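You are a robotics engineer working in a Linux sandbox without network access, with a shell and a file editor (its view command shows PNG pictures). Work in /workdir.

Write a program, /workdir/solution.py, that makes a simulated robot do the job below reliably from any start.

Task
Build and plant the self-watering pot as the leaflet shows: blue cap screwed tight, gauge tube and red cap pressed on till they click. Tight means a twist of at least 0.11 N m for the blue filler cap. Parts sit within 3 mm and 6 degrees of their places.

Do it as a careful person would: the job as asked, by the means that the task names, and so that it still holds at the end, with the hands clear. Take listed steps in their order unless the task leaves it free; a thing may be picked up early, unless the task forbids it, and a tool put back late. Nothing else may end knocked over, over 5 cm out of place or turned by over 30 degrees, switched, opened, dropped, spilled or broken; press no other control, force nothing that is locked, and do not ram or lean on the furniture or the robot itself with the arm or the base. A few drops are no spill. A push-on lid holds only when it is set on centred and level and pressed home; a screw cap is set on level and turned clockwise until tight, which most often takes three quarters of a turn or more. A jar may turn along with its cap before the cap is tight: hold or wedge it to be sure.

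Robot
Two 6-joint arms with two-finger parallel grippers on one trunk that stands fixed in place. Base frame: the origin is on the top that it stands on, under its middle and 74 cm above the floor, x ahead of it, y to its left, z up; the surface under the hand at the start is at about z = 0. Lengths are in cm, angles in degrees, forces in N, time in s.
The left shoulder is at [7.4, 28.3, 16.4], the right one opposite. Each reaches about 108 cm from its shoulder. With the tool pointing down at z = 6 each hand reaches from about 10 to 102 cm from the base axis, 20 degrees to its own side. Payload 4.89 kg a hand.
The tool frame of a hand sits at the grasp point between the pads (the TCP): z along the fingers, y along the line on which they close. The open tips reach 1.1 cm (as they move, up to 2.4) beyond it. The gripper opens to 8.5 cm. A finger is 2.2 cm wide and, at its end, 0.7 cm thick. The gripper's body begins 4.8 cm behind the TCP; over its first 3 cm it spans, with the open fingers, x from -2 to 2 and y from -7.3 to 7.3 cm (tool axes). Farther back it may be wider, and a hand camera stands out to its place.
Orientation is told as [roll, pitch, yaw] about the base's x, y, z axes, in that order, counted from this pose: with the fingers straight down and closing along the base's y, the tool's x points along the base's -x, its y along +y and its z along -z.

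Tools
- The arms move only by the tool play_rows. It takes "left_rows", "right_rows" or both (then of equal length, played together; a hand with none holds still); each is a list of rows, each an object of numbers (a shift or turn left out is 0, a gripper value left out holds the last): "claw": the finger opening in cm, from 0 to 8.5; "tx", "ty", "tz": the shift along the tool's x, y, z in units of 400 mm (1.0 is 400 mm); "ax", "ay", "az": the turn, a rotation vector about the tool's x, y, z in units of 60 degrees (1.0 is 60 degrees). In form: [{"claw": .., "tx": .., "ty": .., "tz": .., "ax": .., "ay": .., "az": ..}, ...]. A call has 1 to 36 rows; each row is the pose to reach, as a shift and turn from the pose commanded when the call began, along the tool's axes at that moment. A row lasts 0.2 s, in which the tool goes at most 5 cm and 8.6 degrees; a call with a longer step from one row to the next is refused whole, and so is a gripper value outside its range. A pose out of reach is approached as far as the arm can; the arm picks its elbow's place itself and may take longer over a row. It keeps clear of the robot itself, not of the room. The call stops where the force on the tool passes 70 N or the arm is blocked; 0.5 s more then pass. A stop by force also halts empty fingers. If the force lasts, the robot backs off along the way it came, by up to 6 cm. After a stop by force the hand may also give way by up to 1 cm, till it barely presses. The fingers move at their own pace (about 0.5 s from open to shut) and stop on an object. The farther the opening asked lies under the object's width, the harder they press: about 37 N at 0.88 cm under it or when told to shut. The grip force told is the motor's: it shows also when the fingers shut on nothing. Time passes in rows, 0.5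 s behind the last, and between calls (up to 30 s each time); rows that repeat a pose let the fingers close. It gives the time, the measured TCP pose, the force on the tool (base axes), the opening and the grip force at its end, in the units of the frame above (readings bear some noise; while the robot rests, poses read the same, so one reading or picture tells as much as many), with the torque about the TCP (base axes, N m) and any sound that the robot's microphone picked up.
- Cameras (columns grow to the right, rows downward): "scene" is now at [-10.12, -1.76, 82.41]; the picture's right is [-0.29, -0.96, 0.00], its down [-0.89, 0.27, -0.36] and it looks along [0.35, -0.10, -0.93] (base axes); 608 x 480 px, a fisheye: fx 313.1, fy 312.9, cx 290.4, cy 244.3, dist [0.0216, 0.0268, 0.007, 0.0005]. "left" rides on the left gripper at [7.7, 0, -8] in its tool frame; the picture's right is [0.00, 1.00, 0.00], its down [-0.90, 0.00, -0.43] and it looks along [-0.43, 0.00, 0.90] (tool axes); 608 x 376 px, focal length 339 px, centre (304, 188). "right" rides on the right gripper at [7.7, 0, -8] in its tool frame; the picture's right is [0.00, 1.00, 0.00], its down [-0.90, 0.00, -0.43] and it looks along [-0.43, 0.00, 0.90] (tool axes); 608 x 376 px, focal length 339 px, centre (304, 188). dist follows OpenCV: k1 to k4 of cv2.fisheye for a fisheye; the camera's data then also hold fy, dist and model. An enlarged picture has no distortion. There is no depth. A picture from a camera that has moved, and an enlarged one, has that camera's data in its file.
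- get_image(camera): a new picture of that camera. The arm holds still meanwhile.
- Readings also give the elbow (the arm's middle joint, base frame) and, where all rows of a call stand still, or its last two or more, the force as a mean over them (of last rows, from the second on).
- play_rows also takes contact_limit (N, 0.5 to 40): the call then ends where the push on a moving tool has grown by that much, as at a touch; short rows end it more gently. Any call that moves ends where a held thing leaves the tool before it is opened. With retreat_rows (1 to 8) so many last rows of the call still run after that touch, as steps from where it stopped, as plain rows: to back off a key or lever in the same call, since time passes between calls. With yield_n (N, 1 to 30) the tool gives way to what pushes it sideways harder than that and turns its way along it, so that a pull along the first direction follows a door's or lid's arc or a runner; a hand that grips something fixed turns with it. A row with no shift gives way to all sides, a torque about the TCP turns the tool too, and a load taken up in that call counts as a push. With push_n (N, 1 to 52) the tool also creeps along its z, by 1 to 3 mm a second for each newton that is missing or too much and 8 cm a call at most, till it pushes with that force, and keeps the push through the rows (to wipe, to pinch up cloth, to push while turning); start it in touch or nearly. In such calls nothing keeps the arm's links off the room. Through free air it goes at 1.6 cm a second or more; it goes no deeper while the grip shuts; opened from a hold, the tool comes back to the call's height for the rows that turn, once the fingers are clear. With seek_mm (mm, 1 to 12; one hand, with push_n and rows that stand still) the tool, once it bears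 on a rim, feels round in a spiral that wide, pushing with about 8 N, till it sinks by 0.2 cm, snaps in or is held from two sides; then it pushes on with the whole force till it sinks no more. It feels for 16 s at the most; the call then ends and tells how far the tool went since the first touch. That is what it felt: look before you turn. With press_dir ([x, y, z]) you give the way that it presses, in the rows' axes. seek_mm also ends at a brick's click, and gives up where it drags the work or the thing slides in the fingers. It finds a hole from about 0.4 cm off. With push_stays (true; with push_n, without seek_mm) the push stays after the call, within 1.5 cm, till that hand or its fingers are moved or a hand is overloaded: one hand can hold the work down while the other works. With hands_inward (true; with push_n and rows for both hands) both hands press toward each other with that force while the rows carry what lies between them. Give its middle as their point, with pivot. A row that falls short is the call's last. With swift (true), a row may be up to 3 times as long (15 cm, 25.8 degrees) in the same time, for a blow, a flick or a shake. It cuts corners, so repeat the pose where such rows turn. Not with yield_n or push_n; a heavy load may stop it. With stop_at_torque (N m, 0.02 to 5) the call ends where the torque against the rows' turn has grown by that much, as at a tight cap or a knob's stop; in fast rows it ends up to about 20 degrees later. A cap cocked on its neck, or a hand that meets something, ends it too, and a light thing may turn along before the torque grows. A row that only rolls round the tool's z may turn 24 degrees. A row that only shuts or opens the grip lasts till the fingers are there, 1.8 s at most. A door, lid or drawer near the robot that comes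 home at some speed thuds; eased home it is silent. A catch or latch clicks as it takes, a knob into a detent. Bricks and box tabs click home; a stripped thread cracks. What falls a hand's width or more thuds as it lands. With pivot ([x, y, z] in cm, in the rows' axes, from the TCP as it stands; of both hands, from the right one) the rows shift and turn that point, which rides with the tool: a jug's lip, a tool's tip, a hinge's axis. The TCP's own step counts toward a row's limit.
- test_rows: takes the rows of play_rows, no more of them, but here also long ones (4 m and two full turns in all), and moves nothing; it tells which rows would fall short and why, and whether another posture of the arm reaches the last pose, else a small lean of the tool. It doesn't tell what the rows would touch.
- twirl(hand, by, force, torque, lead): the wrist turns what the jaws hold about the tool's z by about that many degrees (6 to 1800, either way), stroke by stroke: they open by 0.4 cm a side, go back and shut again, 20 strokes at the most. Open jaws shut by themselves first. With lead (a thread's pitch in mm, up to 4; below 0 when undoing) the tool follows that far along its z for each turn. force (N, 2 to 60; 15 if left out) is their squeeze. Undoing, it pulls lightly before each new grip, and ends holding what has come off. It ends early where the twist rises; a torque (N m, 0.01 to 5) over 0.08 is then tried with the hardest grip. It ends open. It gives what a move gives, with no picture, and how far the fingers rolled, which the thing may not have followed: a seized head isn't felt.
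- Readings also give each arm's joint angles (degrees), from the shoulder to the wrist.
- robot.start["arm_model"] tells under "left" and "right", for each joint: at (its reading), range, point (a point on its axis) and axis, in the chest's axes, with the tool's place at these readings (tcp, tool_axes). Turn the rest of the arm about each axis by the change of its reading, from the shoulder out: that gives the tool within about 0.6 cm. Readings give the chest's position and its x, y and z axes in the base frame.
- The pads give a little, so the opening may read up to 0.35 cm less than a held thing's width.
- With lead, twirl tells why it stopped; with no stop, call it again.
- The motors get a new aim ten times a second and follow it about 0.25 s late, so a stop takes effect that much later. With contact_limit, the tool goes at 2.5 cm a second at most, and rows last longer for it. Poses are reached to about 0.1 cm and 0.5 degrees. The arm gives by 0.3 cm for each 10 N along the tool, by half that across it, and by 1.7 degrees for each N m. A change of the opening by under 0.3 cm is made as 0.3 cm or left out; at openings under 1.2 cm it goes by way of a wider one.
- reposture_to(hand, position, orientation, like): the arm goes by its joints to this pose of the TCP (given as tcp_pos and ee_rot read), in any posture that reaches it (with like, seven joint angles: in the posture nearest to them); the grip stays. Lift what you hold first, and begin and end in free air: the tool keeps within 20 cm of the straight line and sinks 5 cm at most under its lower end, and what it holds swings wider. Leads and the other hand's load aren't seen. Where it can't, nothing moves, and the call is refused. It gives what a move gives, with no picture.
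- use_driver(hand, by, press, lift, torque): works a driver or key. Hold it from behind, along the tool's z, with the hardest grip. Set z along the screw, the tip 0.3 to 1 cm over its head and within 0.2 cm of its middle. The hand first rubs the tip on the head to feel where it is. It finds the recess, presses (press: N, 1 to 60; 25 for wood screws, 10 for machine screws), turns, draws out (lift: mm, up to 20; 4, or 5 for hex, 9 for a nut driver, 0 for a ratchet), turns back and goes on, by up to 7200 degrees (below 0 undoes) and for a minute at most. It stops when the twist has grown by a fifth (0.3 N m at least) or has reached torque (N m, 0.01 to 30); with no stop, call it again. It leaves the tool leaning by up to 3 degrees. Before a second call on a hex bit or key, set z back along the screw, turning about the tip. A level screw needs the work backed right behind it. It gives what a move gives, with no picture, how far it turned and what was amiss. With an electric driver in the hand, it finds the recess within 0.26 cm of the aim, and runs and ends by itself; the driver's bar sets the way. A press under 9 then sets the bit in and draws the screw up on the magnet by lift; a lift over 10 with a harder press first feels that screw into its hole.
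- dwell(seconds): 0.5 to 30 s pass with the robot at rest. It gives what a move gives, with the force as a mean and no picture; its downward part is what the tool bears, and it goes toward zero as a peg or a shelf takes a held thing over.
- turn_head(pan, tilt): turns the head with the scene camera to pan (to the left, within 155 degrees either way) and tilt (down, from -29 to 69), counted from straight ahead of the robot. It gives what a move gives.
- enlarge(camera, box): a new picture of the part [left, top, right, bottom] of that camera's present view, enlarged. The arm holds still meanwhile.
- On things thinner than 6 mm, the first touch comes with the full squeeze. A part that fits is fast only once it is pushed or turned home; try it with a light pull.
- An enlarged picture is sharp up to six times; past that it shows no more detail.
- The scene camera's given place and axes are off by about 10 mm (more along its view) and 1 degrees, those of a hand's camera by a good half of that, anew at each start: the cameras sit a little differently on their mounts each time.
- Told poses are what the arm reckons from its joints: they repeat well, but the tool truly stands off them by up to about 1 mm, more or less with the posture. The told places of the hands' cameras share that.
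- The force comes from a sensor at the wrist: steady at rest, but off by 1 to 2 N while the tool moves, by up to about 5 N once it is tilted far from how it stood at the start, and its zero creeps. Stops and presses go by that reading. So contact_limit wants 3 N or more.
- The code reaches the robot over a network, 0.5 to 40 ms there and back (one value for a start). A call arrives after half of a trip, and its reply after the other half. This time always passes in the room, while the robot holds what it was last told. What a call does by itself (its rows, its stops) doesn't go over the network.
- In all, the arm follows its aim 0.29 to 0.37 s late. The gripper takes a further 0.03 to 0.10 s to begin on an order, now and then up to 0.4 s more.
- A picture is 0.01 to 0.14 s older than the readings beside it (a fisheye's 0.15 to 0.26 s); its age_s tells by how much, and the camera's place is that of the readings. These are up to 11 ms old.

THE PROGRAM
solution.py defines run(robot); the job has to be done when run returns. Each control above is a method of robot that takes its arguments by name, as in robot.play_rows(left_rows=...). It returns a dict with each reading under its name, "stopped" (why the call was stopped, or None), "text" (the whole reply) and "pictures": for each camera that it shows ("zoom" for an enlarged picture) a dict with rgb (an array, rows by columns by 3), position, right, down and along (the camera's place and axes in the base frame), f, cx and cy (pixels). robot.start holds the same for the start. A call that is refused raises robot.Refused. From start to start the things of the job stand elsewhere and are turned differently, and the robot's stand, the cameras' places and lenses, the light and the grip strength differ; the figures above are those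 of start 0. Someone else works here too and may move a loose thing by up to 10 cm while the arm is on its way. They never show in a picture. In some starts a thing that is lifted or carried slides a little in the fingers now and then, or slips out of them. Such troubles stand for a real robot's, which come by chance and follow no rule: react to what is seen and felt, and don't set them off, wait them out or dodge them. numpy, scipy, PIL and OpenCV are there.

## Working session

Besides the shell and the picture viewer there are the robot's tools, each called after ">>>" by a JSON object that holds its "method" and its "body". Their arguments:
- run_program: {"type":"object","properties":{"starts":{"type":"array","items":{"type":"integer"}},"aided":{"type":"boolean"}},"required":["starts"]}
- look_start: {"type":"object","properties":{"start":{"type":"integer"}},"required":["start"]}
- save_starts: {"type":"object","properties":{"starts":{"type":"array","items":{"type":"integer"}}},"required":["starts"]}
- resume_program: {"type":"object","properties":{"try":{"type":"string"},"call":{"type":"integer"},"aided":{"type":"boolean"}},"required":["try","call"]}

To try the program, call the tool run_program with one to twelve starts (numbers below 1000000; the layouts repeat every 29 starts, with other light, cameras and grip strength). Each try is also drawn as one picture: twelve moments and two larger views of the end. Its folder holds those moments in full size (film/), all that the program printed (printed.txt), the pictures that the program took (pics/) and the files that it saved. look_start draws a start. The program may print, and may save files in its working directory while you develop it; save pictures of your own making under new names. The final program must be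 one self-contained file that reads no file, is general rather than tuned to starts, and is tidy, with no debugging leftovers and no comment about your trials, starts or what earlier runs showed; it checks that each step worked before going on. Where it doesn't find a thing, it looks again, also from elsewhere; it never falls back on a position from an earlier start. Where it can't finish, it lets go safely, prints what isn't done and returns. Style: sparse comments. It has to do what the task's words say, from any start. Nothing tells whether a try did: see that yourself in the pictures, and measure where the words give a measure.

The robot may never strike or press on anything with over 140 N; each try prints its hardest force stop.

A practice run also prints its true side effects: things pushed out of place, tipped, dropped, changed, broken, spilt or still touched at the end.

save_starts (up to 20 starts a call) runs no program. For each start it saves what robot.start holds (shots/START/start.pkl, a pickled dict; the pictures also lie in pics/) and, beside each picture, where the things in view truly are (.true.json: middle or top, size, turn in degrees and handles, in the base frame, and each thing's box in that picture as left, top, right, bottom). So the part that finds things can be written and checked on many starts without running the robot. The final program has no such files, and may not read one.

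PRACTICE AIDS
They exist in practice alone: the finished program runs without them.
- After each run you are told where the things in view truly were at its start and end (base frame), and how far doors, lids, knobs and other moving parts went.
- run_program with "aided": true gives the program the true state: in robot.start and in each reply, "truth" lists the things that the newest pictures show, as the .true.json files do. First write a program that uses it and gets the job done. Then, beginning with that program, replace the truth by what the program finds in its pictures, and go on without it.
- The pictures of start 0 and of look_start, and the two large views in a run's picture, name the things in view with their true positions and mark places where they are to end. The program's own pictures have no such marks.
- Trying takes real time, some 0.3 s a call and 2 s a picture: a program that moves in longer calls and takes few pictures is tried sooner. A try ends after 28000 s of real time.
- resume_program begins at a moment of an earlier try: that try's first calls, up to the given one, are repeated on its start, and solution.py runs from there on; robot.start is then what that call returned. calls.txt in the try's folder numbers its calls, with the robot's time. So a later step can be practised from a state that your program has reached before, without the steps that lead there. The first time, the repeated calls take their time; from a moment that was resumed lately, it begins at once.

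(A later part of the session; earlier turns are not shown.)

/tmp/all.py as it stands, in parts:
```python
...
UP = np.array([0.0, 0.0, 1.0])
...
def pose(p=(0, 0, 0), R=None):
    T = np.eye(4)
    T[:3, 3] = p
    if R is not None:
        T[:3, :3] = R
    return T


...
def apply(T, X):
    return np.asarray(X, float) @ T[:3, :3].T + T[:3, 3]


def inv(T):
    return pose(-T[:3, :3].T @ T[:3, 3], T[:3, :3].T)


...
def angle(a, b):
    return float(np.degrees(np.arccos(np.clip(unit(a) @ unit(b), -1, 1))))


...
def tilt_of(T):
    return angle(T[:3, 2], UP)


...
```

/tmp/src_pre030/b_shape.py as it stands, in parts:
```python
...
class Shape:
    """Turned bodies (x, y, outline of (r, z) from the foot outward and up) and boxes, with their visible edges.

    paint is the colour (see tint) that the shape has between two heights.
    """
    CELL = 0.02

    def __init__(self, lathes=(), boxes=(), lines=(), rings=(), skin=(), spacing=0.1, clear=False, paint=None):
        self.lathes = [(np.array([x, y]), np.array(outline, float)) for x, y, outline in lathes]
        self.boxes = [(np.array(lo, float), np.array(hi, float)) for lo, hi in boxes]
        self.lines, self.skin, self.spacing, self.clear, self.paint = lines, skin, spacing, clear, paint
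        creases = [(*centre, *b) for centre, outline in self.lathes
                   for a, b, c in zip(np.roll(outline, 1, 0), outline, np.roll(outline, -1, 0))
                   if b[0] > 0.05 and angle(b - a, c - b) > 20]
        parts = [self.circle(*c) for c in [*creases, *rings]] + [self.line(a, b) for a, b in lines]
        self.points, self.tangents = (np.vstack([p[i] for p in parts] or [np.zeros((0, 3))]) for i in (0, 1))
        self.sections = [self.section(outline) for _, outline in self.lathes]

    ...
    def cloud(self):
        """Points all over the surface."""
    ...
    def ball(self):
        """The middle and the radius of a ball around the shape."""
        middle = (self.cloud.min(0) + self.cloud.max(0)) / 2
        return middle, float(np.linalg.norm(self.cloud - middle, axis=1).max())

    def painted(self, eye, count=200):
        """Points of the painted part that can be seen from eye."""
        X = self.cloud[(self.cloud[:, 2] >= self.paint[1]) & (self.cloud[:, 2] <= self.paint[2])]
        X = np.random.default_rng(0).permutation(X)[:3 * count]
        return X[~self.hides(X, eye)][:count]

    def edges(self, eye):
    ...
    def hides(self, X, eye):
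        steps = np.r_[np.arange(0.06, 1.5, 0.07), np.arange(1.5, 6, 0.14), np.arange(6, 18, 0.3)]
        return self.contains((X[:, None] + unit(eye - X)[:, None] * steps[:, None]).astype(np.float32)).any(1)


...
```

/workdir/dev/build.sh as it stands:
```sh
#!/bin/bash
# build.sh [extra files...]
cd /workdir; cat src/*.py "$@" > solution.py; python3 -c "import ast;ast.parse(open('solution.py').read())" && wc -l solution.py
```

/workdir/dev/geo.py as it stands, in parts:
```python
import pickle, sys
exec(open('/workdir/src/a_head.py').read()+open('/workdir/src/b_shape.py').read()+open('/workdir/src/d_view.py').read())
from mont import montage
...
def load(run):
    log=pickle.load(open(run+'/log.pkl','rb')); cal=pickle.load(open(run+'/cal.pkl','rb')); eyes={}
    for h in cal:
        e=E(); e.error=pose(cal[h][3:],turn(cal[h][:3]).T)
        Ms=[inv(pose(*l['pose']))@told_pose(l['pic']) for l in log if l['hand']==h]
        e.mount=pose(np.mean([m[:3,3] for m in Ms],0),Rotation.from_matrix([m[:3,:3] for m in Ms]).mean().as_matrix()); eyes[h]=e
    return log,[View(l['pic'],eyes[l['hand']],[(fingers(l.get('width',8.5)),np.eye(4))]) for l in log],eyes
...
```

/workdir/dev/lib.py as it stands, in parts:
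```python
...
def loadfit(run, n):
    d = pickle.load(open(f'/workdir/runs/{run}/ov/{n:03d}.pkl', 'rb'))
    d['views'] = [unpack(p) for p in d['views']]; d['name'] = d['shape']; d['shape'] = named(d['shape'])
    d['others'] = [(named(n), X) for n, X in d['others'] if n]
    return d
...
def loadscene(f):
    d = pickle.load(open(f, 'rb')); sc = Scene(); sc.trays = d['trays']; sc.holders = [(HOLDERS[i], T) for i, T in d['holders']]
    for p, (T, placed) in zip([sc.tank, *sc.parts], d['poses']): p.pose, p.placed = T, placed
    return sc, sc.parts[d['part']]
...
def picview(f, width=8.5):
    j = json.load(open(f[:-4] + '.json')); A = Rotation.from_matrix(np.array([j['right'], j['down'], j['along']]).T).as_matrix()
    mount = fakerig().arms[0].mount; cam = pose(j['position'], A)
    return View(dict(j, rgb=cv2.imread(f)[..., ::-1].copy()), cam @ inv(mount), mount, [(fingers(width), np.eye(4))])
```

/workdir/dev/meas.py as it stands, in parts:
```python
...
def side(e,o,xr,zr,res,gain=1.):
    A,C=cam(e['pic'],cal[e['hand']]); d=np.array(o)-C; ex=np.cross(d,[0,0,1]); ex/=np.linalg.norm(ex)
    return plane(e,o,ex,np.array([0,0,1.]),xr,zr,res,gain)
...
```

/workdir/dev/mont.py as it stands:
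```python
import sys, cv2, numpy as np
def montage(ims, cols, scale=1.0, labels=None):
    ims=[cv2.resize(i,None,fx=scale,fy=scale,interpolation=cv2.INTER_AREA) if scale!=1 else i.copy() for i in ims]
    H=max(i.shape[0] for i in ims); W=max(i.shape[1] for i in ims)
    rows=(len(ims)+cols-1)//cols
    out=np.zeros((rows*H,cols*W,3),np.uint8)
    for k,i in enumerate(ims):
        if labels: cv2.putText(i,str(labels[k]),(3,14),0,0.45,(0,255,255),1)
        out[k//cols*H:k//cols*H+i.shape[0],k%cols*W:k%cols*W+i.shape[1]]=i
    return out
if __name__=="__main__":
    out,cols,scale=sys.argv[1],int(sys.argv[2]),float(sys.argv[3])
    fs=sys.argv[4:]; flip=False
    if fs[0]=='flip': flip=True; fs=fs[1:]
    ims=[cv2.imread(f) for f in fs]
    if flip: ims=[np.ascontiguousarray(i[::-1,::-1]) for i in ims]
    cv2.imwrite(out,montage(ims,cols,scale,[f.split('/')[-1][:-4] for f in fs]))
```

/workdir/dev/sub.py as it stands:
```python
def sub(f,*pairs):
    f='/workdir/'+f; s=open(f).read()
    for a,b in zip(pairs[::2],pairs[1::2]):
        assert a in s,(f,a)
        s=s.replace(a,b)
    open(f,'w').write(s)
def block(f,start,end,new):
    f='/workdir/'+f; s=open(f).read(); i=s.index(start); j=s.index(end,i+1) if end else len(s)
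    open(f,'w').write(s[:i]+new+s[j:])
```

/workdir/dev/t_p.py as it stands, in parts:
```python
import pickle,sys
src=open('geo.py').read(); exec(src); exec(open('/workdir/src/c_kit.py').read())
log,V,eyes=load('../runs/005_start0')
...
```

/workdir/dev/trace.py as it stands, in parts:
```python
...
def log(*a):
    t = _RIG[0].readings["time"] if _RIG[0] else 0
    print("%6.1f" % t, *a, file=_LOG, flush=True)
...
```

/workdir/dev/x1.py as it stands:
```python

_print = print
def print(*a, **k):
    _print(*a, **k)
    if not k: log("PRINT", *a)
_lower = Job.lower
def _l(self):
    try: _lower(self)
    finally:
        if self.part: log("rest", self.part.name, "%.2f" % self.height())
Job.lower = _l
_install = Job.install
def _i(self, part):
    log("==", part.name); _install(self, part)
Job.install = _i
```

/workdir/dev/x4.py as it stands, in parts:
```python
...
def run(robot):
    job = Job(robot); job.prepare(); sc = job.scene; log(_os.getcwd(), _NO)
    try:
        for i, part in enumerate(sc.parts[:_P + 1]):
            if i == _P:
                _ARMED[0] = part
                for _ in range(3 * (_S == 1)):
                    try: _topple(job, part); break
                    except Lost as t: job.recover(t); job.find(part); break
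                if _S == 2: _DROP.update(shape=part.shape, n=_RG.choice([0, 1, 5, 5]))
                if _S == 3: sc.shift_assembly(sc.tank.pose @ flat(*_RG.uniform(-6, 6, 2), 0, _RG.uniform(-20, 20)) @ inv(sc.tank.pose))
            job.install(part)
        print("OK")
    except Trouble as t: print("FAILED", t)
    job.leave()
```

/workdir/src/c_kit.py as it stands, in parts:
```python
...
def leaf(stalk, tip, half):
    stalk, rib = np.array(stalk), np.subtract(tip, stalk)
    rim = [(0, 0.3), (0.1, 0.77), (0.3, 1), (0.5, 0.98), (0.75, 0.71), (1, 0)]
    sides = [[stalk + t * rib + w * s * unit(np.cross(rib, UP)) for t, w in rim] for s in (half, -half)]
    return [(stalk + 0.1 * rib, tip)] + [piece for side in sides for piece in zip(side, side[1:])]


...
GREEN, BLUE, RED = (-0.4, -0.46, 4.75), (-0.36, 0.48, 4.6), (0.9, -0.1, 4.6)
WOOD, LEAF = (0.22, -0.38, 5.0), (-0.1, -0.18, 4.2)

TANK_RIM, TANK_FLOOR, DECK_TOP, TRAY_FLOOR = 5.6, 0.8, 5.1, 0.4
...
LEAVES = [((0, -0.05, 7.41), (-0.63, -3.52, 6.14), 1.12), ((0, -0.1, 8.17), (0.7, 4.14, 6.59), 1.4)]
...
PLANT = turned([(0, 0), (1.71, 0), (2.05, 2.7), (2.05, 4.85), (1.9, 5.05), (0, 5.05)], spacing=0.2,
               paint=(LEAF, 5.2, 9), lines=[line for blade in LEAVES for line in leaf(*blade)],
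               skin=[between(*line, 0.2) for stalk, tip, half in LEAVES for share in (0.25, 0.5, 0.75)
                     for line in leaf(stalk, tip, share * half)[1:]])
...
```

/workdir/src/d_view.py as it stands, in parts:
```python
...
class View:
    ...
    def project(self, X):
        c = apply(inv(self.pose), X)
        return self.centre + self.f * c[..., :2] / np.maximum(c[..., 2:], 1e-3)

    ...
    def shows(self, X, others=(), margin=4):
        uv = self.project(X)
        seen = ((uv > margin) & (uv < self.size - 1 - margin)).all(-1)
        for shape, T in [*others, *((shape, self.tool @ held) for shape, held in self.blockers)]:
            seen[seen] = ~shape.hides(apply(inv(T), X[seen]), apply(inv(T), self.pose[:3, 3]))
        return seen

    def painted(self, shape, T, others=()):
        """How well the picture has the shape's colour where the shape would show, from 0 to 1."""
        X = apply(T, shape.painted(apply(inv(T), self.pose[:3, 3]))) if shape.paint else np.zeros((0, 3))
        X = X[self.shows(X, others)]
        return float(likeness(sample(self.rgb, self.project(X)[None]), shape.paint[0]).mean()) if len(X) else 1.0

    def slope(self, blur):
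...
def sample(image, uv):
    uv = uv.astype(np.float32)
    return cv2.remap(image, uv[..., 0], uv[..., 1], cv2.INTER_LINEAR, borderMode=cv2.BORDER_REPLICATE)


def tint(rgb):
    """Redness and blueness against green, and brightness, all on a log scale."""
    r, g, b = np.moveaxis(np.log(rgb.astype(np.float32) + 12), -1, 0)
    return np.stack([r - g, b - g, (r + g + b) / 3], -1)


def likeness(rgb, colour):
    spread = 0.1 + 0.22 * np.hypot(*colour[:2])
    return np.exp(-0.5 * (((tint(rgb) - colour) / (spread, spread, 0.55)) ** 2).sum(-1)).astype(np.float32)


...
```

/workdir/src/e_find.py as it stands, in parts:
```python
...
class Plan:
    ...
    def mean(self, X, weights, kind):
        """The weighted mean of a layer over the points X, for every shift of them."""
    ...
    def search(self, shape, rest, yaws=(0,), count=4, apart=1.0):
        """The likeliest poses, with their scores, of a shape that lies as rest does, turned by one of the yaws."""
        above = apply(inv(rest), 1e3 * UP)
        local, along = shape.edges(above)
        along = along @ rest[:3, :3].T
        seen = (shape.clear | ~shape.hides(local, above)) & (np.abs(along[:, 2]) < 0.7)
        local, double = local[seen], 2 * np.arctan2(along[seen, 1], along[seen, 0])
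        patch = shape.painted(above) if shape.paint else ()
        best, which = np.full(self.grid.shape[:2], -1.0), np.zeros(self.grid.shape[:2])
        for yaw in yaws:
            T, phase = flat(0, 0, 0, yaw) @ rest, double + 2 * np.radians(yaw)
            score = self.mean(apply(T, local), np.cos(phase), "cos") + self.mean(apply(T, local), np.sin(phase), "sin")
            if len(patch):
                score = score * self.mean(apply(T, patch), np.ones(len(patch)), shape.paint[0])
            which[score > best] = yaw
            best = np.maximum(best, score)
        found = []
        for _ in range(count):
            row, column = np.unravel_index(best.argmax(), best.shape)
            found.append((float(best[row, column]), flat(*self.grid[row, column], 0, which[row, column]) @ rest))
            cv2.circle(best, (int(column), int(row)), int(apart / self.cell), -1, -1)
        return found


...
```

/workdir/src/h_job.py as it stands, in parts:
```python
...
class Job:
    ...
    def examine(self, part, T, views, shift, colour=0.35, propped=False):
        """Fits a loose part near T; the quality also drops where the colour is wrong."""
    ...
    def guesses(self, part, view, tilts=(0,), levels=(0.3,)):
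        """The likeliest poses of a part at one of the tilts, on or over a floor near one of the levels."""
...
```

```bash
cd /workdir && awk '$1>606 && $1<1070' runs/031_start28022/log.txt | grep "#" | sed -E 's/ d \[.*\] t/ t/' | awk '{print $1,$2,$3,$5,$6,$9,$10,$11,$12,$NF}' | head -36; ls runs/031_start28022/pics | awk -F_ '{print $2}' | sort | uniq -c;  grep -n get_image runs/031_start28022/calls.txt | awk '$2>600 && $2<900'; ls runs/031_start28022/pics/*right.png | sed -n 10,30p
```

```text
613.9 #188 sightings1 q0.29 p0.37 [ 50.65 -33.4 1.65] t84
613.9 #189 sightings1 q0.33 p0.36 [ 50.07 -20. 1.45] t82
613.9 #190 sightings1 q0.16 p0.30 [44.39 -6.6 2.04] t88 t88
613.9 #191 sightings1 q0.28 p0.38 [ 49.26 -32.54 1.99] t83
613.9 #192 sightings1 q0.12 p0.47 [ 45.38 -45.75 1.56] t82
613.9 #193 sightings1 q0.14 p0.38 [43.68 -7.39 1.84] t86 t86
613.9 #194 sightings1 q0.14 p0.43 [ 43.56 -44.62 1.92] t86
613.9 #195 sightings1 q0.14 p0.34 [ 44.17 -44.97 1.85] t86
613.9 #196 sightings1 q0.13 p0.34 [ 46.33 -38.12 0.4 t0
613.9 #197 sightings1 q0.18 p0.26 [ 46.53 -14.79 0.4 t0
613.9 #198 sightings1 q0.08 p0.42 [ 48.05 -37.65 0.4 t0
625.7 #199 confirm2 q0.18 p0.10 [ 50.32 -19.72 0.85] t81
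629.1 #200 sightings1 q0.28 p0.38 [45.63 -8.48 1.37] t80 t80
629.1 #201 sightings1 q0.29 p0.35 [38.83 0.49 6.84] t86 t86
629.1 #202 sightings1 q0.27 p0.48 [37.6 8.52 6.75] t84 t84
629.1 #203 sightings1 q0.39 p0.34 [39.28 2.58 7.11] t87 t87
629.1 #204 sightings1 q0.25 p0.46 [37.71 7.3 6.83] t83 t83
629.1 #205 sightings1 q0.28 p0.27 [38.98 3.06 7.04] t87 t87
629.1 #206 sightings1 q0.34 p0.39 [39.39 1.45 6.99] t85 t85
629.1 #207 sightings1 q0.31 p0.48 [24.42 1.95 1.98] t88 t88
629.1 #208 sightings1 q0.30 p0.30 [36.75 2.22 5.1 ] t0
629.1 #209 sightings1 q0.11 p0.47 [43.64 -3.73 0. ] t0
629.1 #210 sightings1 q0.11 p0.44 [ 43.25 -31.18 0.4 t0
629.1 #211 sightings1 q0.12 p0.48 [45.26 -2.94 0. ] t0
629.1 #212 sightings1 q0.13 p0.46 [46.44 -2.23 0. ] t0
629.1 #213 sightings1 q0.11 p0.43 [ 45.26 -32.08 0.4 t0
650.1 #214 confirm2 q0.31 p0.12 [40.1 2.59 7.54] t86 t86
652.8 #215 confirm2 q0.22 p0.15 [39.88 1.87 6.4 ] t84
656.7 #216 confirm2 q0.21 p0.31 [24.4 2.41 1.8 ] t90
662.2 #217 sightings1 q0.26 p0.34 [ 45.14 -12.06 1.91] t87
662.2 #218 sightings1 q0.28 p0.31 [ 45.18 -11.98 1.8 t84
678.5 #219 sightings1 q0.36 p0.35 [ 49.92 -20.04 1.18] t79
678.5 #220 sightings1 q0.14 p0.41 [ 45.32 -45.64 1.82] t81
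678.5 #221 sightings1 q0.30 p0.31 [ 47.77 -19.23 11.48] t137
678.5 #222 sightings1 q0.25 p0.42 [44.8 -7.01 3.31] t103 t103
678.5 #223 sightings1 q0.18 p0.41 [ 49.05 -31.47 7.27] t80
     23 left.json
     23 left.png
     36 right.json
     36 right.png
      1 scene.json
      1 scene.png
    585 zoom.json
    585 zoom.png
370:370 614.0 s get_image
385:385 629.1 s get_image
407:407 662.3 s get_image
411:411 678.5 s get_image
431:431 715.9 s get_image
457:457 764.7 s get_image
472:472 810.9 s get_image
491:491 846.3 s get_image
504:504 875.8 s get_image
runs/031_start28022/pics/330_right.png
runs/031_start28022/pics/341_right.png
runs/031_start28022/pics/360_right.png
runs/031_start28022/pics/368_right.png
runs/031_start28022/pics/413_right.png
runs/031_start28022/pics/429_right.png
runs/031_start28022/pics/452_right.png
runs/031_start28022/pics/456_right.png
runs/031_start28022/pics/477_right.png
runs/031_start28022/pics/504_right.png
runs/031_start28022/pics/553_right.png
runs/031_start28022/pics/629_right.png
runs/031_start28022/pics/662_right.png
runs/031_start28022/pics/666_right.png
runs/031_start28022/pics/680_right.png
runs/031_start28022/pics/683_right.png
runs/031_start28022/pics/707_right.png
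runs/031_start28022/pics/730_right.png
runs/031_start28022/pics/776_right.png
runs/031_start28022/pics/853_right.png
runs/031_start28022/pics/886_right.png
```

```bash
cd /workdir && ls runs/031_start28022/pics/*_right.png | sed -n 12,16p; python3 - <<'E'
exec(open('dev/lib.py').read())
import glob
fs=sorted(glob.glob('runs/031_start28022/pics/*_right.json'),key=lambda s:int(s.split('/')[-1].split('_')[0]))
for f in fs[10:18]: print(f, json.load(open(f))['position'])
E
python3 dev/mont.py /tmp/m.png 2 1 runs/031_start28022/pics/368_right.png runs/031_start28022/pics/360_right.png
```

```text
runs/031_start28022/pics/360_right.png
runs/031_start28022/pics/368_right.png
runs/031_start28022/pics/413_right.png
runs/031_start28022/pics/429_right.png
runs/031_start28022/pics/452_right.png
runs/031_start28022/pics/360_right.json [35.79, -3.6, 22.63]
runs/031_start28022/pics/368_right.json [35.96, -3.6, 19.42]
runs/031_start28022/pics/413_right.json [36.93, -26.33, 33.31]
runs/031_start28022/pics/429_right.json [30.9, -17.38, 39.43]
runs/031_start28022/pics/452_right.json [42.67, -35.31, 39.37]
runs/031_start28022/pics/456_right.json [36.92, -26.31, 33.39]
runs/031_start28022/pics/477_right.json [30.83, -17.32, 39.38]
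runs/031_start28022/pics/504_right.json [42.94, -35.27, 39.47]
```

View /tmp/m.png

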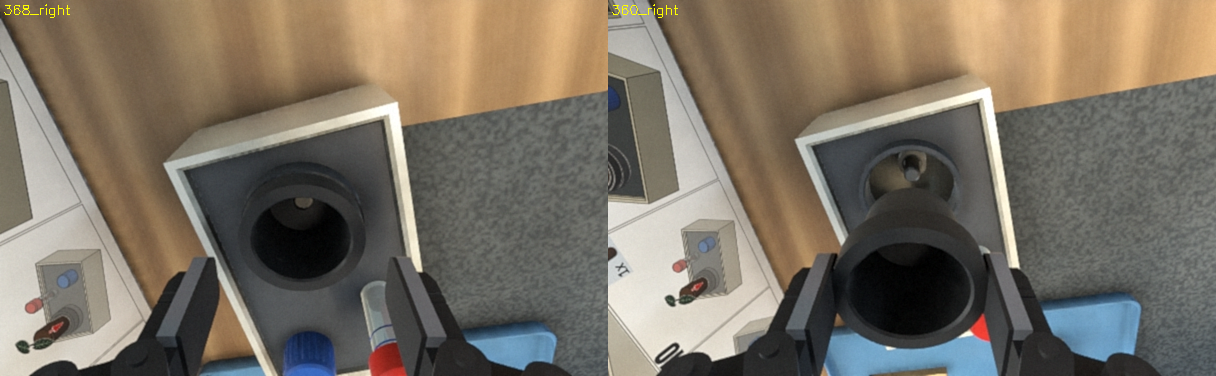

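```bash
cd /workdir && python3 dev/mont.py /tmp/m.png 2 1 runs/031_start28022/pics/413_right.png runs/031_start28022/pics/452_right.png
```

```text
(no output)
```

View /tmp/m.png

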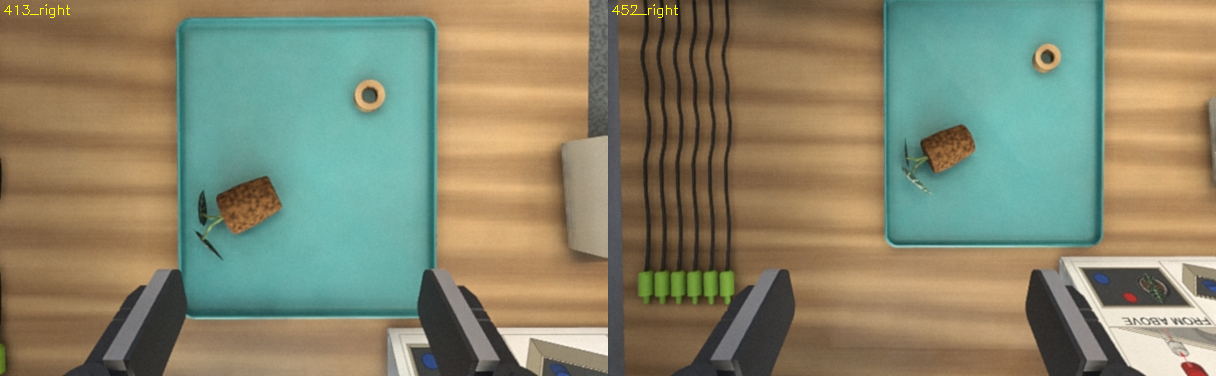

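```bash
cd /workdir && cat > /tmp/t1.py <<'E'
exec(open('dev/lib.py').read())
import re,collections
rows=collections.defaultdict(list)
def band(c,a,b):
    s=copy(PLANT); s.paint=(c,a,b); return s
SOIL=(0.45,-0.5,4.4)
for d in sorted(glob.glob('runs/028_start*')+glob.glob('runs/026_start*')):
    if not glob.glob(d+'/log.txt'): continue
    for l in open(d+'/log.txt'):
        w=l.split()
        if len(w)>4 and w[1][0]=='#' and w[3]=='PLANT' and float(w[4][1:])>.5:
            try: f=loadfit(d.split('/')[-1],int(w[1][1:]))
            except Exception as e: continue
            v=f['views'][-1]; T=f['T2']; s=band(SOIL,0,5.1)
            X=apply(T,s.painted(apply(inv(T),v.pose[:3,3]))); X=X[v.shows(X,f['others'])]
            t=tint(sample(v.rgb,v.project(X)[None]))[0]; t=t[t[:,0]>.2]
            rows[w[2]+('_lying' if tilt_of(T)>30 else '')].append([*np.median(t,0),v.painted(s,T,f['others']),v.painted(PLANT,T,f['others'])])
for k,r in rows.items():
    r=np.array(r); print(k,len(r),'min',np.nanmin(r,0),'med',np.nanmedian(r,0),'max',np.nanmax(r,0))
v=picview('runs/031_start28022/pics/413_right.png')
print(np.median(tint(v.rgb[190:220,230:270]).reshape(-1,3),0), 'wood',np.median(tint(v.rgb[50:250,20:160]).reshape(-1,3),0), likeness(v.rgb[50:250,20:160],SOIL).mean(), likeness(v.rgb[190:220,230:270],SOIL).mean())
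E
python3 /tmp/t1.py
```

```text
survey1 23 min [ 0.27 -0.43  3.89  0.11  0.39] med [ 0.33 -0.36  4.14  0.16  0.54] max [ 0.4  -0.31  4.36  0.21  0.64]
refit1 57 min [ 0.21 -0.44  3.4   0.02  0.33] med [ 0.28 -0.37  3.84  0.12  0.54] max [ 0.35 -0.26  4.2   0.18  0.66]
check_hold 116 min [ 0.23 -0.44  3.36  0.04  0.19] med [ 0.31 -0.35  3.86  0.21  0.54] max [ 0.4  -0.29  4.46  0.51  0.67]
inspect 43 min [ 0.25 -0.35  3.68  0.07  0.42] med [ 0.3  -0.3   3.91  0.19  0.59] max [ 0.37 -0.25  4.14  0.38  0.71]
sightings1 1 min [ 0.33 -0.35  4.31  0.17  0.54] med [ 0.33 -0.35  4.31  0.17  0.54] max [ 0.33 -0.35  4.31  0.17  0.54]
sightings2 1 min [ 0.29 -0.35  3.87  0.19  0.52] med [ 0.29 -0.35  3.87  0.19  0.52] max [ 0.29 -0.35  3.87  0.19  0.52]
sightings1_lying 5 min [ 0.28 -0.39  4.24  0.35  0.21] med [ 0.29 -0.39  4.28  0.36  0.24] max [ 0.3  -0.37  4.29  0.39  0.3 ]
sightings2_lying 5 min [ 0.29 -0.38  4.19  0.38  0.18] med [ 0.29 -0.38  4.25  0.38  0.2 ] max [ 0.29 -0.37  4.33  0.39  0.24]
refit1_lying 2 min [ 0.3  -0.38  4.07  0.41  0.1 ] med [ 0.3  -0.38  4.21  0.46  0.17] max [ 0.3  -0.38  4.34  0.5   0.24]
check_hold_lying 3 min [ 0.3  -0.37  4.07  0.4   0.15] med [ 0.3  -0.36  4.07  0.41  0.15] max [ 0.3  -0.36  4.07  0.41  0.16]
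[ 0.35 -0.46  4.53] wood [ 0.22 -0.34  4.87] 0.37360406 0.8221474
```

```bash
cd /workdir && cat > /tmp/ed5.py <<'E'
exec(open('/workdir/dev/sub.py').read())
sub('src/b_shape.py',
'''    paint is the colour (see tint) that the shape has between two heights.
''','''    paint is the colour (see tint) that the shape has between two heights; flank stands in for it from the side.
''',
'''    def __init__(self, lathes=(), boxes=(), lines=(), rings=(), skin=(), spacing=0.1, clear=False, paint=None):
''','''    def __init__(self, lathes=(), boxes=(), lines=(), rings=(), skin=(), spacing=0.1, clear=False, paint=(), flank=()):
''',
'''        self.lines, self.skin, self.spacing, self.clear, self.paint = lines, skin, spacing, clear, paint
''','''        self.lines, self.skin, self.spacing, self.clear = lines, skin, spacing, clear
        self.paint, self.flank = paint, flank or paint
''',
'''        """Points of the painted part that can be seen from eye."""
        X = self.cloud[(self.cloud[:, 2] >= self.paint[1]) & (self.cloud[:, 2] <= self.paint[2])]
        X = np.random.default_rng(0).permutation(X)[:3 * count]
        return X[~self.hides(X, eye)][:count]
''','''        """The colour seen from eye and the points that show it."""
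        if not self.paint:
            return None, np.zeros((0, 3))
        colour, low, high = self.paint if angle(eye - self.ball[0], UP) < 60 else self.flank
        X = self.cloud[(self.cloud[:, 2] >= low) & (self.cloud[:, 2] <= high)]
        X = np.random.default_rng(0).permutation(X)[:3 * count]
        return colour, X[~self.hides(X, eye)][:count]
''')
sub('src/d_view.py',
'''        X = apply(T, shape.painted(apply(inv(T), self.pose[:3, 3]))) if shape.paint else np.zeros((0, 3))
        X = X[self.shows(X, others)]
        return float(likeness(sample(self.rgb, self.project(X)[None]), shape.paint[0]).mean()) if len(X) else 1.0
''','''        colour, patch = shape.painted(apply(inv(T), self.pose[:3, 3]))
        X = apply(T, patch)
        X = X[self.shows(X, others)]
        return float(likeness(sample(self.rgb, self.project(X)[None]), colour).mean()) if len(X) else 1.0
''')
sub('src/e_find.py',
'''        patch = shape.painted(above) if shape.paint else ()
''','''        colour, patch = shape.painted(above)
''',
'''np.ones(len(patch)), shape.paint[0])''','''np.ones(len(patch)), colour)''')
sub('src/c_kit.py',
'''WOOD, LEAF = (0.22, -0.38, 5.0), (-0.1, -0.18, 4.2)
''','''WOOD, LEAF, SOIL = (0.22, -0.38, 5.0), (-0.1, -0.18, 4.2), (0.35, -0.42, 4.25)
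''',
'''               paint=(LEAF, 5.2, 9), lines=[line for blade in LEAVES for line in leaf(*blade)],
''','''               paint=(LEAF, 5.2, 9), flank=(SOIL, 0, 4.9), lines=[line for blade in LEAVES for line in leaf(*blade)],
''')
E
python3 /tmp/ed5.py; cat > /tmp/t2.py <<'E'
exec(open('dev/lib.py').read())
import collections
rows=collections.defaultdict(list)
for d in sorted(glob.glob('runs/028_start*')+glob.glob('runs/026_start*')+['runs/031_start28022']):
    if not glob.glob(d+'/log.txt'): continue
    for l in open(d+'/log.txt'):
        w=l.split()
        if len(w)>4 and w[1][0]=='#' and w[3]=='PLANT' and float(w[4][1:])>(.3 if '031' in d else .5):
            try: f=loadfit(d.split('/')[-1],int(w[1][1:]))
            except Exception as e: continue
            v=f['views'][-1]; T=f['T2']
            rows[d[5:8].replace('026','ok').replace('028','ok')+w[2]+('_lying' if tilt_of(T)>30 else '')].append([float(w[4][1:]),v.painted(PLANT,T,f['others']),angle(apply(inv(T),v.pose[:3,3])-PLANT.ball[0],UP)])
for k,r in rows.items():
    r=np.array(r); print(k,len(r),'min',np.nanmin(r,0),'med',np.nanmedian(r,0),'max',np.nanmax(r,0))
sc,part=loadscene('runs/031_start28022/ov/scene_1065.pkl'); part.pose=None
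class J(Job):
    def __init__(s): s.scene=sc
j=J()
for n in (413,429,452):
    v=picview(f'runs/031_start28022/pics/{n}_right.png')
    for T in j.guesses(part,v,(0,*part.tilts),(0.3,DECK_TOP))[:5]:
        T2,q=j.examine(part,T,[v],.27); print(n,apply(T,PLANT.ball[0]),round(tilt_of(T)),round(q,2),round(v.painted(PLANT,T2),2))
E
python3 /tmp/t2.py
```

```text
oksurvey1 23 min [0.52 0.39 1.15] med [0.57 0.54 9.3 ] max [ 0.62  0.64 12.77]
okrefit1 57 min [ 0.51  0.33 20.83] med [ 0.65  0.54 30.22] max [ 0.71  0.66 44.15]
okcheck_hold 116 min [ 0.52  0.15 29.26] med [ 0.61  0.54 37.93] max [ 0.83  0.67 96.57]
okinspect 43 min [ 0.51  0.42 24.4 ] med [ 0.61  0.59 27.39] max [ 0.68  0.71 30.91]
oksightings1 1 min [0.59 0.54 1.25] med [0.59 0.54 1.25] max [0.59 0.54 1.25]
oksightings2 1 min [ 0.63  0.52 22.06] med [ 0.63  0.52 22.06] max [ 0.63  0.52 22.06]
oksightings1_lying 5 min [ 0.7   0.52 83.58] med [ 0.71  0.54 97.51] max [  0.74   0.58 101.34]
oksightings2_lying 5 min [ 0.59  0.57 86.48] med [  0.64   0.59 106.09] max [  0.67   0.59 107.38]
okrefit1_lying 2 min [ 0.74  0.59 94.28] med [ 0.78  0.63 95.56] max [ 0.81  0.66 96.83]
okcheck_hold_lying 3 min [ 0.78  0.58 96.63] med [ 0.8   0.58 96.63] max [ 0.81  0.59 96.65]
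031survey1 1 min [0.53 0.47 9.92] med [0.53 0.47 9.92] max [0.53 0.47 9.92]
031refit1 4 min [ 0.63  0.5  28.42] med [ 0.64  0.54 34.6 ] max [ 0.65  0.56 40.59]
031check_hold 3 min [ 0.61  0.52 39.75] med [ 0.61  0.54 39.78] max [ 0.62  0.56 40.2 ]
031sightings1_lying 127 min [ 0.31  0.   28.05] med [ 0.36  0.05 89.43] max [  0.62   0.6  177.99]
031confirm2_lying 22 min [ 0.31  0.04 85.29] med [ 0.33  0.07 92.14] max [  0.45   0.67 151.36]
031sightings1 5 min [ 0.36  0.3  33.94] med [ 0.38  0.33 34.06] max [ 0.38  0.43 36.92]
413 [ 39.57 -32.58   2.54] 86 0.56 0.52
413 [ 39.17 -33.58   2.54] 86 0.48 0.56
413 [ 38.37 -29.39   2.54] 86 0.22 0.55
413 [ 39.57 -34.57   2.54] 86 0.34 0.48
413 [ 37.77 -29.59   2.54] 86 0.23 0.54
429 [ 18.21 -43.74   2.14] 86 0.32 0.53
429 [ 38.69 -32.49   2.54] 86 0.47 0.49
429 [ 19.01 -45.16   2.14] 86 0.26 0.52
429 [ 18.21 -43.74   2.14] 86 0.22 0.52
429 [ 17.   -45.96   2.14] 86 0.31 0.55
452 [ 39.68 -33.01   2.54] 86 0.56 0.55
452 [ 39.48 -33.01   2.54] 86 0.43 0.55
452 [ 29.36 -55.97   2.14] 86 0.39 0.49
452 [ 29.57 -54.15   2.14] 86 0.42 0.45
452 [ 39.85 -55.76   2.14] 86 0.33 0.51
```

```bash
cd /workdir && python3 - <<'E'
exec(open('/workdir/dev/sub.py').read())
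sub('dev/x4.py','''            if i == _P:
''','''            if _NO // 100 % 10 == 5 and i not in (2, 7, _P): continue
            if i == _P:
''')
E
dev/build.sh dev/trace.py dev/x1.py dev/x4.py
```

```text
1733 solution.py
```

>>> {"method": "run_program", "body": {"starts": [28501,28502,28503,28504,28505,28506,18507,18508,48509,28510], "aided": true}}

```text
start 28501: the program ran to its end; ended at 273 s after 197 calls; force stops 0; side effects: none; picture: runs/032_start28501/film.png
truly, at the start (base frame, cm): pot tank middle [28.9, 4.9, 2.8], turned 19.0 degrees; grey deck middle [39.9, 35.0, 2.1], turned 87.0 degrees; green strainer middle [23.2, -31.7, 2.1], turned 108.0 degrees; black inner pot middle [41.0, -21.0, 2.6], turned -90.0 degrees; baby alocasia middle [40.3, -31.0, 4.5], turned -90.0 degrees; blue filler cap middle [33.2, -15.6, 1.6], turned -167.0 degrees; clear gauge tube middle [28.0, 25.5, 2.9], turned -90.0 degrees; red gauge cap middle [29.9, -36.5, 1.1], turned 21.0 degrees; self-watering pot leaflet middle [61.0, 0.2, 13.3], turned -90.0 degrees; teal planter tray middle [35.0, -26.0, 0.8], turned -90.0 degrees; blue planter tray middle [35.0, 32.0, 0.8], turned -90.0 degrees
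truly, at the end (base frame, cm): pot tank middle [28.9, 4.9, 2.8], turned 19.0 degrees; grey deck middle [28.9, 4.9, 5.5], turned 19.0 degrees; green strainer middle [23.2, -31.7, 2.1], turned 108.0 degrees; black inner pot middle [25.0, 3.6, 5.3], turned -56.0 degrees; baby alocasia middle [25.0, 3.9, 7.7], turned 19.0 degrees; blue filler cap middle [33.2, -15.6, 1.6], turned -167.0 degrees; red gauge cap middle [29.9, -36.5, 1.1], turned 21.0 degrees
plant: slipped
OK

start 28502: the program ran to its end; ended at 2069 s after 1304 calls; force stops 0; side effects: none; picture: runs/032_start28502/film.png
truly, at the start (base frame, cm): pot tank middle [38.5, 4.6, 2.8], turned -15.0 degrees; grey deck middle [48.9, 35.1, 2.4], turned -8.0 degrees; green strainer middle [33.1, -25.4, 2.1], turned -16.0 degrees; black inner pot middle [41.0, -21.0, 2.6], turned -90.0 degrees; baby alocasia middle [40.3, -31.0, 4.5], turned -90.0 degrees; blue filler cap middle [34.9, -36.2, 1.6], turned 24.0 degrees; clear gauge tube middle [28.0, 25.5, 2.9], turned -90.0 degrees; red gauge cap middle [25.7, -9.3, 0.7], turned 73.0 degrees; self-watering pot leaflet middle [61.4, 2.0, 13.3], turned -90.0 degrees; teal planter tray middle [35.0, -26.0, 0.8], turned -90.0 degrees; blue planter tray middle [35.0, 32.0, 0.8], turned -90.0 degrees
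truly, at the end (base frame, cm): pot tank middle [38.5, 4.6, 2.8], turned -15.0 degrees; clay wick middle [28.0, 38.0, 1.8], turned -90.0 degrees; yellow float middle [28.0, 32.0, 4.2], turned -90.0 degrees; grey deck middle [38.5, 4.6, 5.5], turned -15.0 degrees; green strainer middle [33.1, -25.4, 2.1], turned -16.0 degrees; black inner pot middle [41.0, -21.0, 2.6], turned -90.0 degrees; baby alocasia middle [34.6, 5.9, 5.8], turned -18.0 degrees; blue filler cap middle [34.9, -36.2, 1.6], turned 24.0 degrees; clear gauge tube middle [28.0, 25.5, 2.9], turned -90.0 degrees; red gauge cap middle [25.7, -9.3, 0.7], turned 73.0 degrees
plant: slipped
plant: the plant was not found
plant: no way to grip the plant
plant: the plant was not found
plant: the plant was not found
FAILED the plant would not go on

start 28503: the program ran to its end; ended at 317 s after 214 calls; force stops 0; side effects: none; picture: runs/032_start28503/film.png
truly, at the start (base frame, cm): pot tank middle [29.7, -7.0, 2.8], turned 123.0 degrees; grey deck middle [38.9, 23.9, 2.1], turned -81.0 degrees; green strainer middle [33.9, -42.3, 2.1], turned 115.0 degrees; black inner pot middle [41.0, -26.0, 2.6], turned -90.0 degrees; baby alocasia middle [40.3, -36.0, 4.5], turned -90.0 degrees; blue filler cap middle [31.5, -27.7, 1.6], turned 171.0 degrees; clear gauge tube middle [28.0, 20.5, 2.9], turned -90.0 degrees; self-watering pot leaflet middle [60.5, -2.0, 13.3], turned -90.0 degrees; tube plug middle [54.3, -62.0, 0.7], turned 90.0 degrees; blue planter tray middle [35.0, 27.0, 0.8], turned -90.0 degrees; tube plug middle [54.3, -63.9, 0.7], turned 90.0 degrees; tube plug middle [54.3, -65.8, 0.7], turned 90.0 degrees; tube plug middle [54.3, -67.7, 0.7], turned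 90.0 degrees; teal planter tray middle [35.0, -31.0, 0.8], turned -90.0 degrees
truly, at the end (base frame, cm): pot tank middle [29.7, -7.0, 2.8], turned 123.0 degrees; grey deck middle [29.7, -7.1, 5.5], turned 122.0 degrees; green strainer middle [33.9, -42.3, 2.1], turned 115.0 degrees; black inner pot middle [32.0, -10.4, 5.3], turned -73.0 degrees; baby alocasia middle [31.7, -10.6, 7.7], turned 123.0 degrees; blue filler cap middle [31.5, -27.7, 1.6], turned 171.0 degrees; red gauge cap middle [28.5, -47.8, 0.7], turned -68.0 degrees
plant: slipped
OK

start 28504: the program ran to its end; ended at 279 s after 195 calls; force stops 0; side effects: none; picture: runs/032_start28504/film.png
truly, at the start (base frame, cm): pot tank middle [31.9, -0.4, 2.8], turned -149.0 degrees; grey deck middle [41.0, 35.6, 2.0], turned -85.0 degrees; green strainer middle [31.9, -19.5, 2.1], turned 134.0 degrees; black inner pot middle [41.0, -21.0, 2.6], turned -90.0 degrees; baby alocasia middle [40.3, -31.0, 4.5], turned -90.0 degrees; blue filler cap middle [34.8, -45.2, 1.2], turned -32.0 degrees; red gauge cap middle [23.2, -33.4, 1.1], turned -76.0 degrees; self-watering pot leaflet middle [60.8, 3.2, 13.3], turned -90.0 degrees; teal planter tray middle [35.0, -26.0, 0.8], turned -90.0 degrees; blue planter tray middle [35.0, 32.0, 0.8], turned -90.0 degrees; tube plug middle [54.3, -57.0, 0.7], turned 90.0 degrees; tube plug middle [54.3, -58.9, 0.7], turned 90.0 degrees; tube plug middle [54.3, -60.8, 0.7], turned 90.0 degrees
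truly, at the end (base frame, cm): pot tank middle [31.9, -0.4, 2.8], turned -149.0 degrees; grey deck middle [31.9, -0.4, 5.5], turned -149.0 degrees; green strainer middle [31.9, -19.5, 2.1], turned 134.0 degrees; black inner pot middle [35.3, 1.7, 5.3], turned -59.0 degrees; baby alocasia middle [35.5, 1.4, 7.7], turned -149.0 degrees; blue filler cap middle [34.8, -45.2, 1.2], turned -32.0 degrees; red gauge cap middle [23.2, -33.4, 1.1], turned -76.0 degrees
plant: slipped
OK

start 28505: the program ran to its end; ended at 252 s after 169 calls; force stops 0; side effects: none; picture: runs/032_start28505/film.png
truly, at the start (base frame, cm): pot tank middle [31.0, 2.7, 2.8], turned -135.0 degrees; yellow float middle [28.0, 32.0, 4.2], turned -90.0 degrees; grey deck middle [43.0, 35.0, 2.1], turned -131.0 degrees; black inner pot middle [41.0, -21.0, 2.6], turned -90.0 degrees; baby alocasia middle [40.3, -31.0, 4.5], turned -90.0 degrees; clear gauge tube middle [28.0, 25.5, 2.9], turned -90.0 degrees; red gauge cap middle [30.7, -21.7, 1.1], turned 85.0 degrees; self-watering pot leaflet middle [61.2, -0.6, 13.3], turned -91.0 degrees; blue planter tray middle [35.0, 32.0, 0.8], turned -90.0 degrees; tube plug middle [54.3, -57.0, 0.7], turned 90.0 degrees; tube plug middle [54.3, -58.9, 0.7], turned 90.0 degrees; teal planter tray middle [35.0, -26.0, 0.8], turned -90.0 degrees
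truly, at the end (base frame, cm): pot tank middle [31.0, 2.7, 2.8], turned -135.0 degrees; yellow float middle [28.0, 32.0, 4.2], turned -90.0 degrees; grey deck middle [31.1, 2.7, 5.5], turned -135.0 degrees; green strainer middle [33.7, -32.8, 2.1], turned 54.0 degrees; black inner pot middle [33.9, 5.5, 5.3], turned -45.0 degrees; baby alocasia middle [34.1, 5.3, 7.7], turned -135.0 degrees; blue filler cap middle [23.3, -43.7, 1.2], turned -86.0 degrees; clear gauge tube middle [28.0, 25.5, 2.9], turned -90.0 degrees; red gauge cap middle [30.7, -21.7, 1.1], turned 85.0 degrees
plant: slipped
OK

start 28506: the program ran to its end; ended at 294 s after 202 calls; force stops 0; side effects: none; picture: runs/032_start28506/film.png
truly, at the start (base frame, cm): pot tank middle [30.4, 0.2, 2.8], turned 16.0 degrees; yellow float middle [28.0, 32.0, 4.2], turned -90.0 degrees; grey deck middle [48.5, 34.1, 2.2], turned 51.0 degrees; green strainer middle [31.8, -31.6, 2.1], turned 174.0 degrees; black inner pot middle [39.6, -19.5, 2.6], turned -90.0 degrees; baby alocasia middle [38.9, -29.5, 4.5], turned -90.0 degrees; clear gauge tube middle [28.0, 25.5, 2.9], turned -90.0 degrees; red gauge cap middle [31.7, -23.0, 1.1], turned -84.0 degrees; self-watering pot leaflet middle [60.5, 3.0, 13.3], turned -90.0 degrees; blue planter tray middle [35.0, 32.0, 0.8], turned -90.0 degrees; teal planter tray middle [33.6, -24.5, 0.8], turned -90.0 degrees
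truly, at the end (base frame, cm): pot tank middle [30.4, 0.2, 2.8], turned 16.0 degrees; yellow float middle [28.0, 32.0, 4.2], turned -90.0 degrees; grey deck middle [30.4, 0.2, 5.5], turned 16.0 degrees; green strainer middle [31.8, -31.6, 2.1], turned 174.0 degrees; black inner pot middle [26.7, -0.9, 5.3], turned -59.0 degrees; baby alocasia middle [26.6, -0.6, 7.7], turned 17.0 degrees; blue filler cap middle [30.7, -44.8, 1.2], turned -143.0 degrees; clear gauge tube middle [28.0, 25.5, 2.9], turned -90.0 degrees; red gauge cap middle [31.0, -22.4, 1.1], turned -81.0 degrees
plant: slipped
OK

start 18507: the program ran to its end; ended at 253 s after 161 calls; force stops 0; side effects: none; picture: runs/032_start18507/film.png
truly, at the start (base frame, cm): pot tank middle [28.7, -0.1, 2.8], turned 73.0 degrees; yellow float middle [28.0, 32.0, 4.2], turned -90.0 degrees; grey deck middle [41.7, 34.2, 2.1], turned -170.0 degrees; green strainer middle [33.3, -16.4, 2.1], turned 65.0 degrees; black inner pot middle [41.0, -21.0, 2.6], turned -90.0 degrees; baby alocasia middle [40.3, -31.0, 4.5], turned -90.0 degrees; blue filler cap middle [24.7, -33.5, 1.6], turned -31.0 degrees; clear gauge tube middle [28.0, 25.5, 2.9], turned -90.0 degrees; self-watering pot leaflet middle [60.5, 3.0, 13.3], turned -90.0 degrees; teal planter tray middle [35.0, -26.0, 0.8], turned -90.0 degrees; blue planter tray middle [35.0, 32.0, 0.8], turned -90.0 degrees
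truly, at the end (base frame, cm): pot tank middle [28.7, -0.1, 2.8], turned 73.0 degrees; yellow float middle [28.0, 32.0, 4.2], turned -90.0 degrees; grey deck middle [28.7, -0.1, 5.5], turned 73.0 degrees; green strainer middle [33.3, -16.4, 2.1], turned 65.0 degrees; black inner pot middle [27.6, -3.9, 5.3], turned -76.0 degrees; baby alocasia middle [27.3, -3.9, 7.7], turned 73.0 degrees; blue filler cap middle [24.7, -33.5, 1.6], turned -31.0 degrees; clear gauge tube middle [28.0, 25.5, 2.9], turned -90.0 degrees; red gauge cap middle [27.5, -39.8, 0.7], turned -168.0 degrees
OK

start 18508: the program ran to its end; ended at 304 s after 211 calls; force stops 0; side effects: none; picture: runs/032_start18508/film.png
truly, at the start (base frame, cm): pot tank middle [39.9, 2.4, 2.8], turned -63.0 degrees; grey deck middle [37.7, 36.8, 2.1], turned 69.0 degrees; green strainer middle [32.3, -31.6, 2.1], turned -144.0 degrees; black inner pot middle [40.5, -20.9, 2.6], turned -89.0 degrees; baby alocasia middle [40.0, -30.9, 4.5], turned -89.0 degrees; blue filler cap middle [24.7, -36.8, 1.6], turned 44.0 degrees; clear gauge tube middle [28.0, 25.5, 2.9], turned -90.0 degrees; red gauge cap middle [34.0, -21.5, 1.1], turned -139.0 degrees; self-watering pot leaflet middle [61.3, 2.9, 13.3], turned -90.0 degrees; blue planter tray middle [35.0, 32.0, 0.8], turned -90.0 degrees; teal planter tray middle [34.6, -25.9, 0.8], turned -89.0 degrees
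truly, at the end (base frame, cm): pot tank middle [39.9, 2.4, 2.8], turned -63.0 degrees; grey deck middle [39.9, 2.4, 5.5], turned -63.0 degrees; green strainer middle [32.3, -31.6, 2.1], turned -144.0 degrees; black inner pot middle [38.1, 6.0, 5.3], turned -47.0 degrees; baby alocasia middle [38.3, 6.2, 7.7], turned -63.0 degrees; blue filler cap middle [24.7, -36.8, 1.6], turned 44.0 degrees; red gauge cap middle [34.0, -21.5, 1.1], turned -139.0 degrees
plant: the plant is not where it was
OK

start 48509: the program ran to its end; ended at 633 s after 414 calls; force stops 0; side effects: none; picture: runs/032_start48509/film.png
truly, at the start (base frame, cm): pot tank middle [27.3, 7.8, 2.8], turned 149.0 degrees; grey deck middle [33.2, 35.4, 1.9], turned -178.0 degrees; green strainer middle [20.3, -44.3, 1.7], turned -177.0 degrees; black inner pot middle [36.0, -21.0, 2.6], turned -90.0 degrees; baby alocasia middle [35.3, -31.0, 4.5], turned -90.0 degrees; blue filler cap middle [20.8, -31.8, 1.6], turned 88.0 degrees; red gauge cap middle [29.7, -42.1, 0.7], turned -143.0 degrees; self-watering pot leaflet middle [55.8, 4.5, 13.3], turned -91.0 degrees; teal planter tray middle [30.0, -26.0, 0.8], turned -90.0 degrees; blue planter tray middle [30.0, 32.0, 0.8], turned -90.0 degrees
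truly, at the end (base frame, cm): pot tank middle [27.3, 7.8, 2.8], turned 149.0 degrees; clay wick middle [23.0, 38.0, 1.8], turned -90.0 degrees; yellow float middle [23.0, 32.0, 4.2], turned -90.0 degrees; grey deck middle [27.3, 7.8, 5.5], turned 148.0 degrees; green strainer middle [20.3, -44.3, 1.7], turned -177.0 degrees; black inner pot middle [30.7, 5.7, 5.3], turned -60.0 degrees; baby alocasia middle [30.5, 5.5, 7.7], turned 149.0 degrees; blue filler cap middle [20.8, -31.8, 1.6], turned 88.0 degrees; clear gauge tube middle [23.0, 25.5, 2.9], turned -90.0 degrees; red gauge cap middle [29.7, -42.1, 0.7], turned -143.0 degrees
plant: slipped
OK

start 28510: the program ran to its end; ended at 273 s after 194 calls; force stops 0; side effects: none; picture: runs/032_start28510/film.png
truly, at the start (base frame, cm): pot tank middle [36.6, 1.8, 2.8], turned -97.0 degrees; yellow float middle [23.0, 32.0, 4.2], turned -90.0 degrees; grey deck middle [32.3, 32.9, 1.8], turned -101.0 degrees; green strainer middle [22.0, -10.2, 1.7], turned 119.0 degrees; black inner pot middle [35.0, -21.8, 2.6], turned -91.0 degrees; baby alocasia middle [34.0, -31.8, 4.5], turned -91.0 degrees; blue filler cap middle [26.5, -36.0, 1.6], turned 35.0 degrees; clear gauge tube middle [23.0, 25.5, 2.9], turned -90.0 degrees; red gauge cap middle [26.9, -9.5, 0.7], turned -31.0 degrees; self-watering pot leaflet middle [55.5, 3.0, 13.3], turned -90.0 degrees; teal planter tray middle [28.8, -26.7, 0.8], turned -91.0 degrees
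truly, at the end (base frame, cm): pot tank middle [36.6, 1.8, 2.8], turned -97.0 degrees; grey deck middle [36.6, 1.9, 5.5], turned -97.0 degrees; green strainer middle [22.0, -10.2, 1.7], turned 119.0 degrees; black inner pot middle [37.1, 5.9, 5.3], turned -54.0 degrees; baby alocasia middle [37.5, 5.8, 7.7], turned -97.0 degrees; blue filler cap middle [26.5, -36.0, 1.6], turned 35.0 degrees; clear gauge tube middle [23.0, 25.5, 2.9], turned -90.0 degrees; red gauge cap middle [26.9, -9.5, 0.7], turned -31.0 degrees
plant: slipped
OK
```

```bash
cd /workdir; awk '$1<215' runs/032_start28502/log.txt | grep -E "==|POT|grasp|PRINT|rest|DROPPED" | cut -c1-170 | head -40
```

```text
  74.5 #35 survey1 POT q0.89 p0.13 n336 at [ 41.07 -20.99   0.4 ] d [-0.    0.03 -0.  ] r [0. 0. 0.] t0
  74.5 == deck
  83.2 grasp deck left Seat 2>0 lean 2 yaw -39 twist -48 room 0.60 G [-4.    0.    2.15] 0.6s
 125.9 rest deck -0.04
 129.7 == inner pot
 133.1 #72 inspect POT q0.49 p0.22 n226 at [34.58  5.62  2.94] d [-0.01  0.04 -0.21] r [-0.4 -0.  -0. ] t0
 133.1 #73 inspect POT q0.41 p0.22 n226 at [34.63  5.6   3.8 ] d [ 0.04  0.02 -0.15] r [-0.3  0.5  0. ] t1
 133.1 == plant
 137.6 grasp plant right Seat 0>0 lean 0 yaw -15 twist -11 room 0.71 G [0.   0.   6.25] 0.2s
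 163.2 DROPPED at [36.45 -8.28 16.06]
 163.2 PRINT plant: slipped
```

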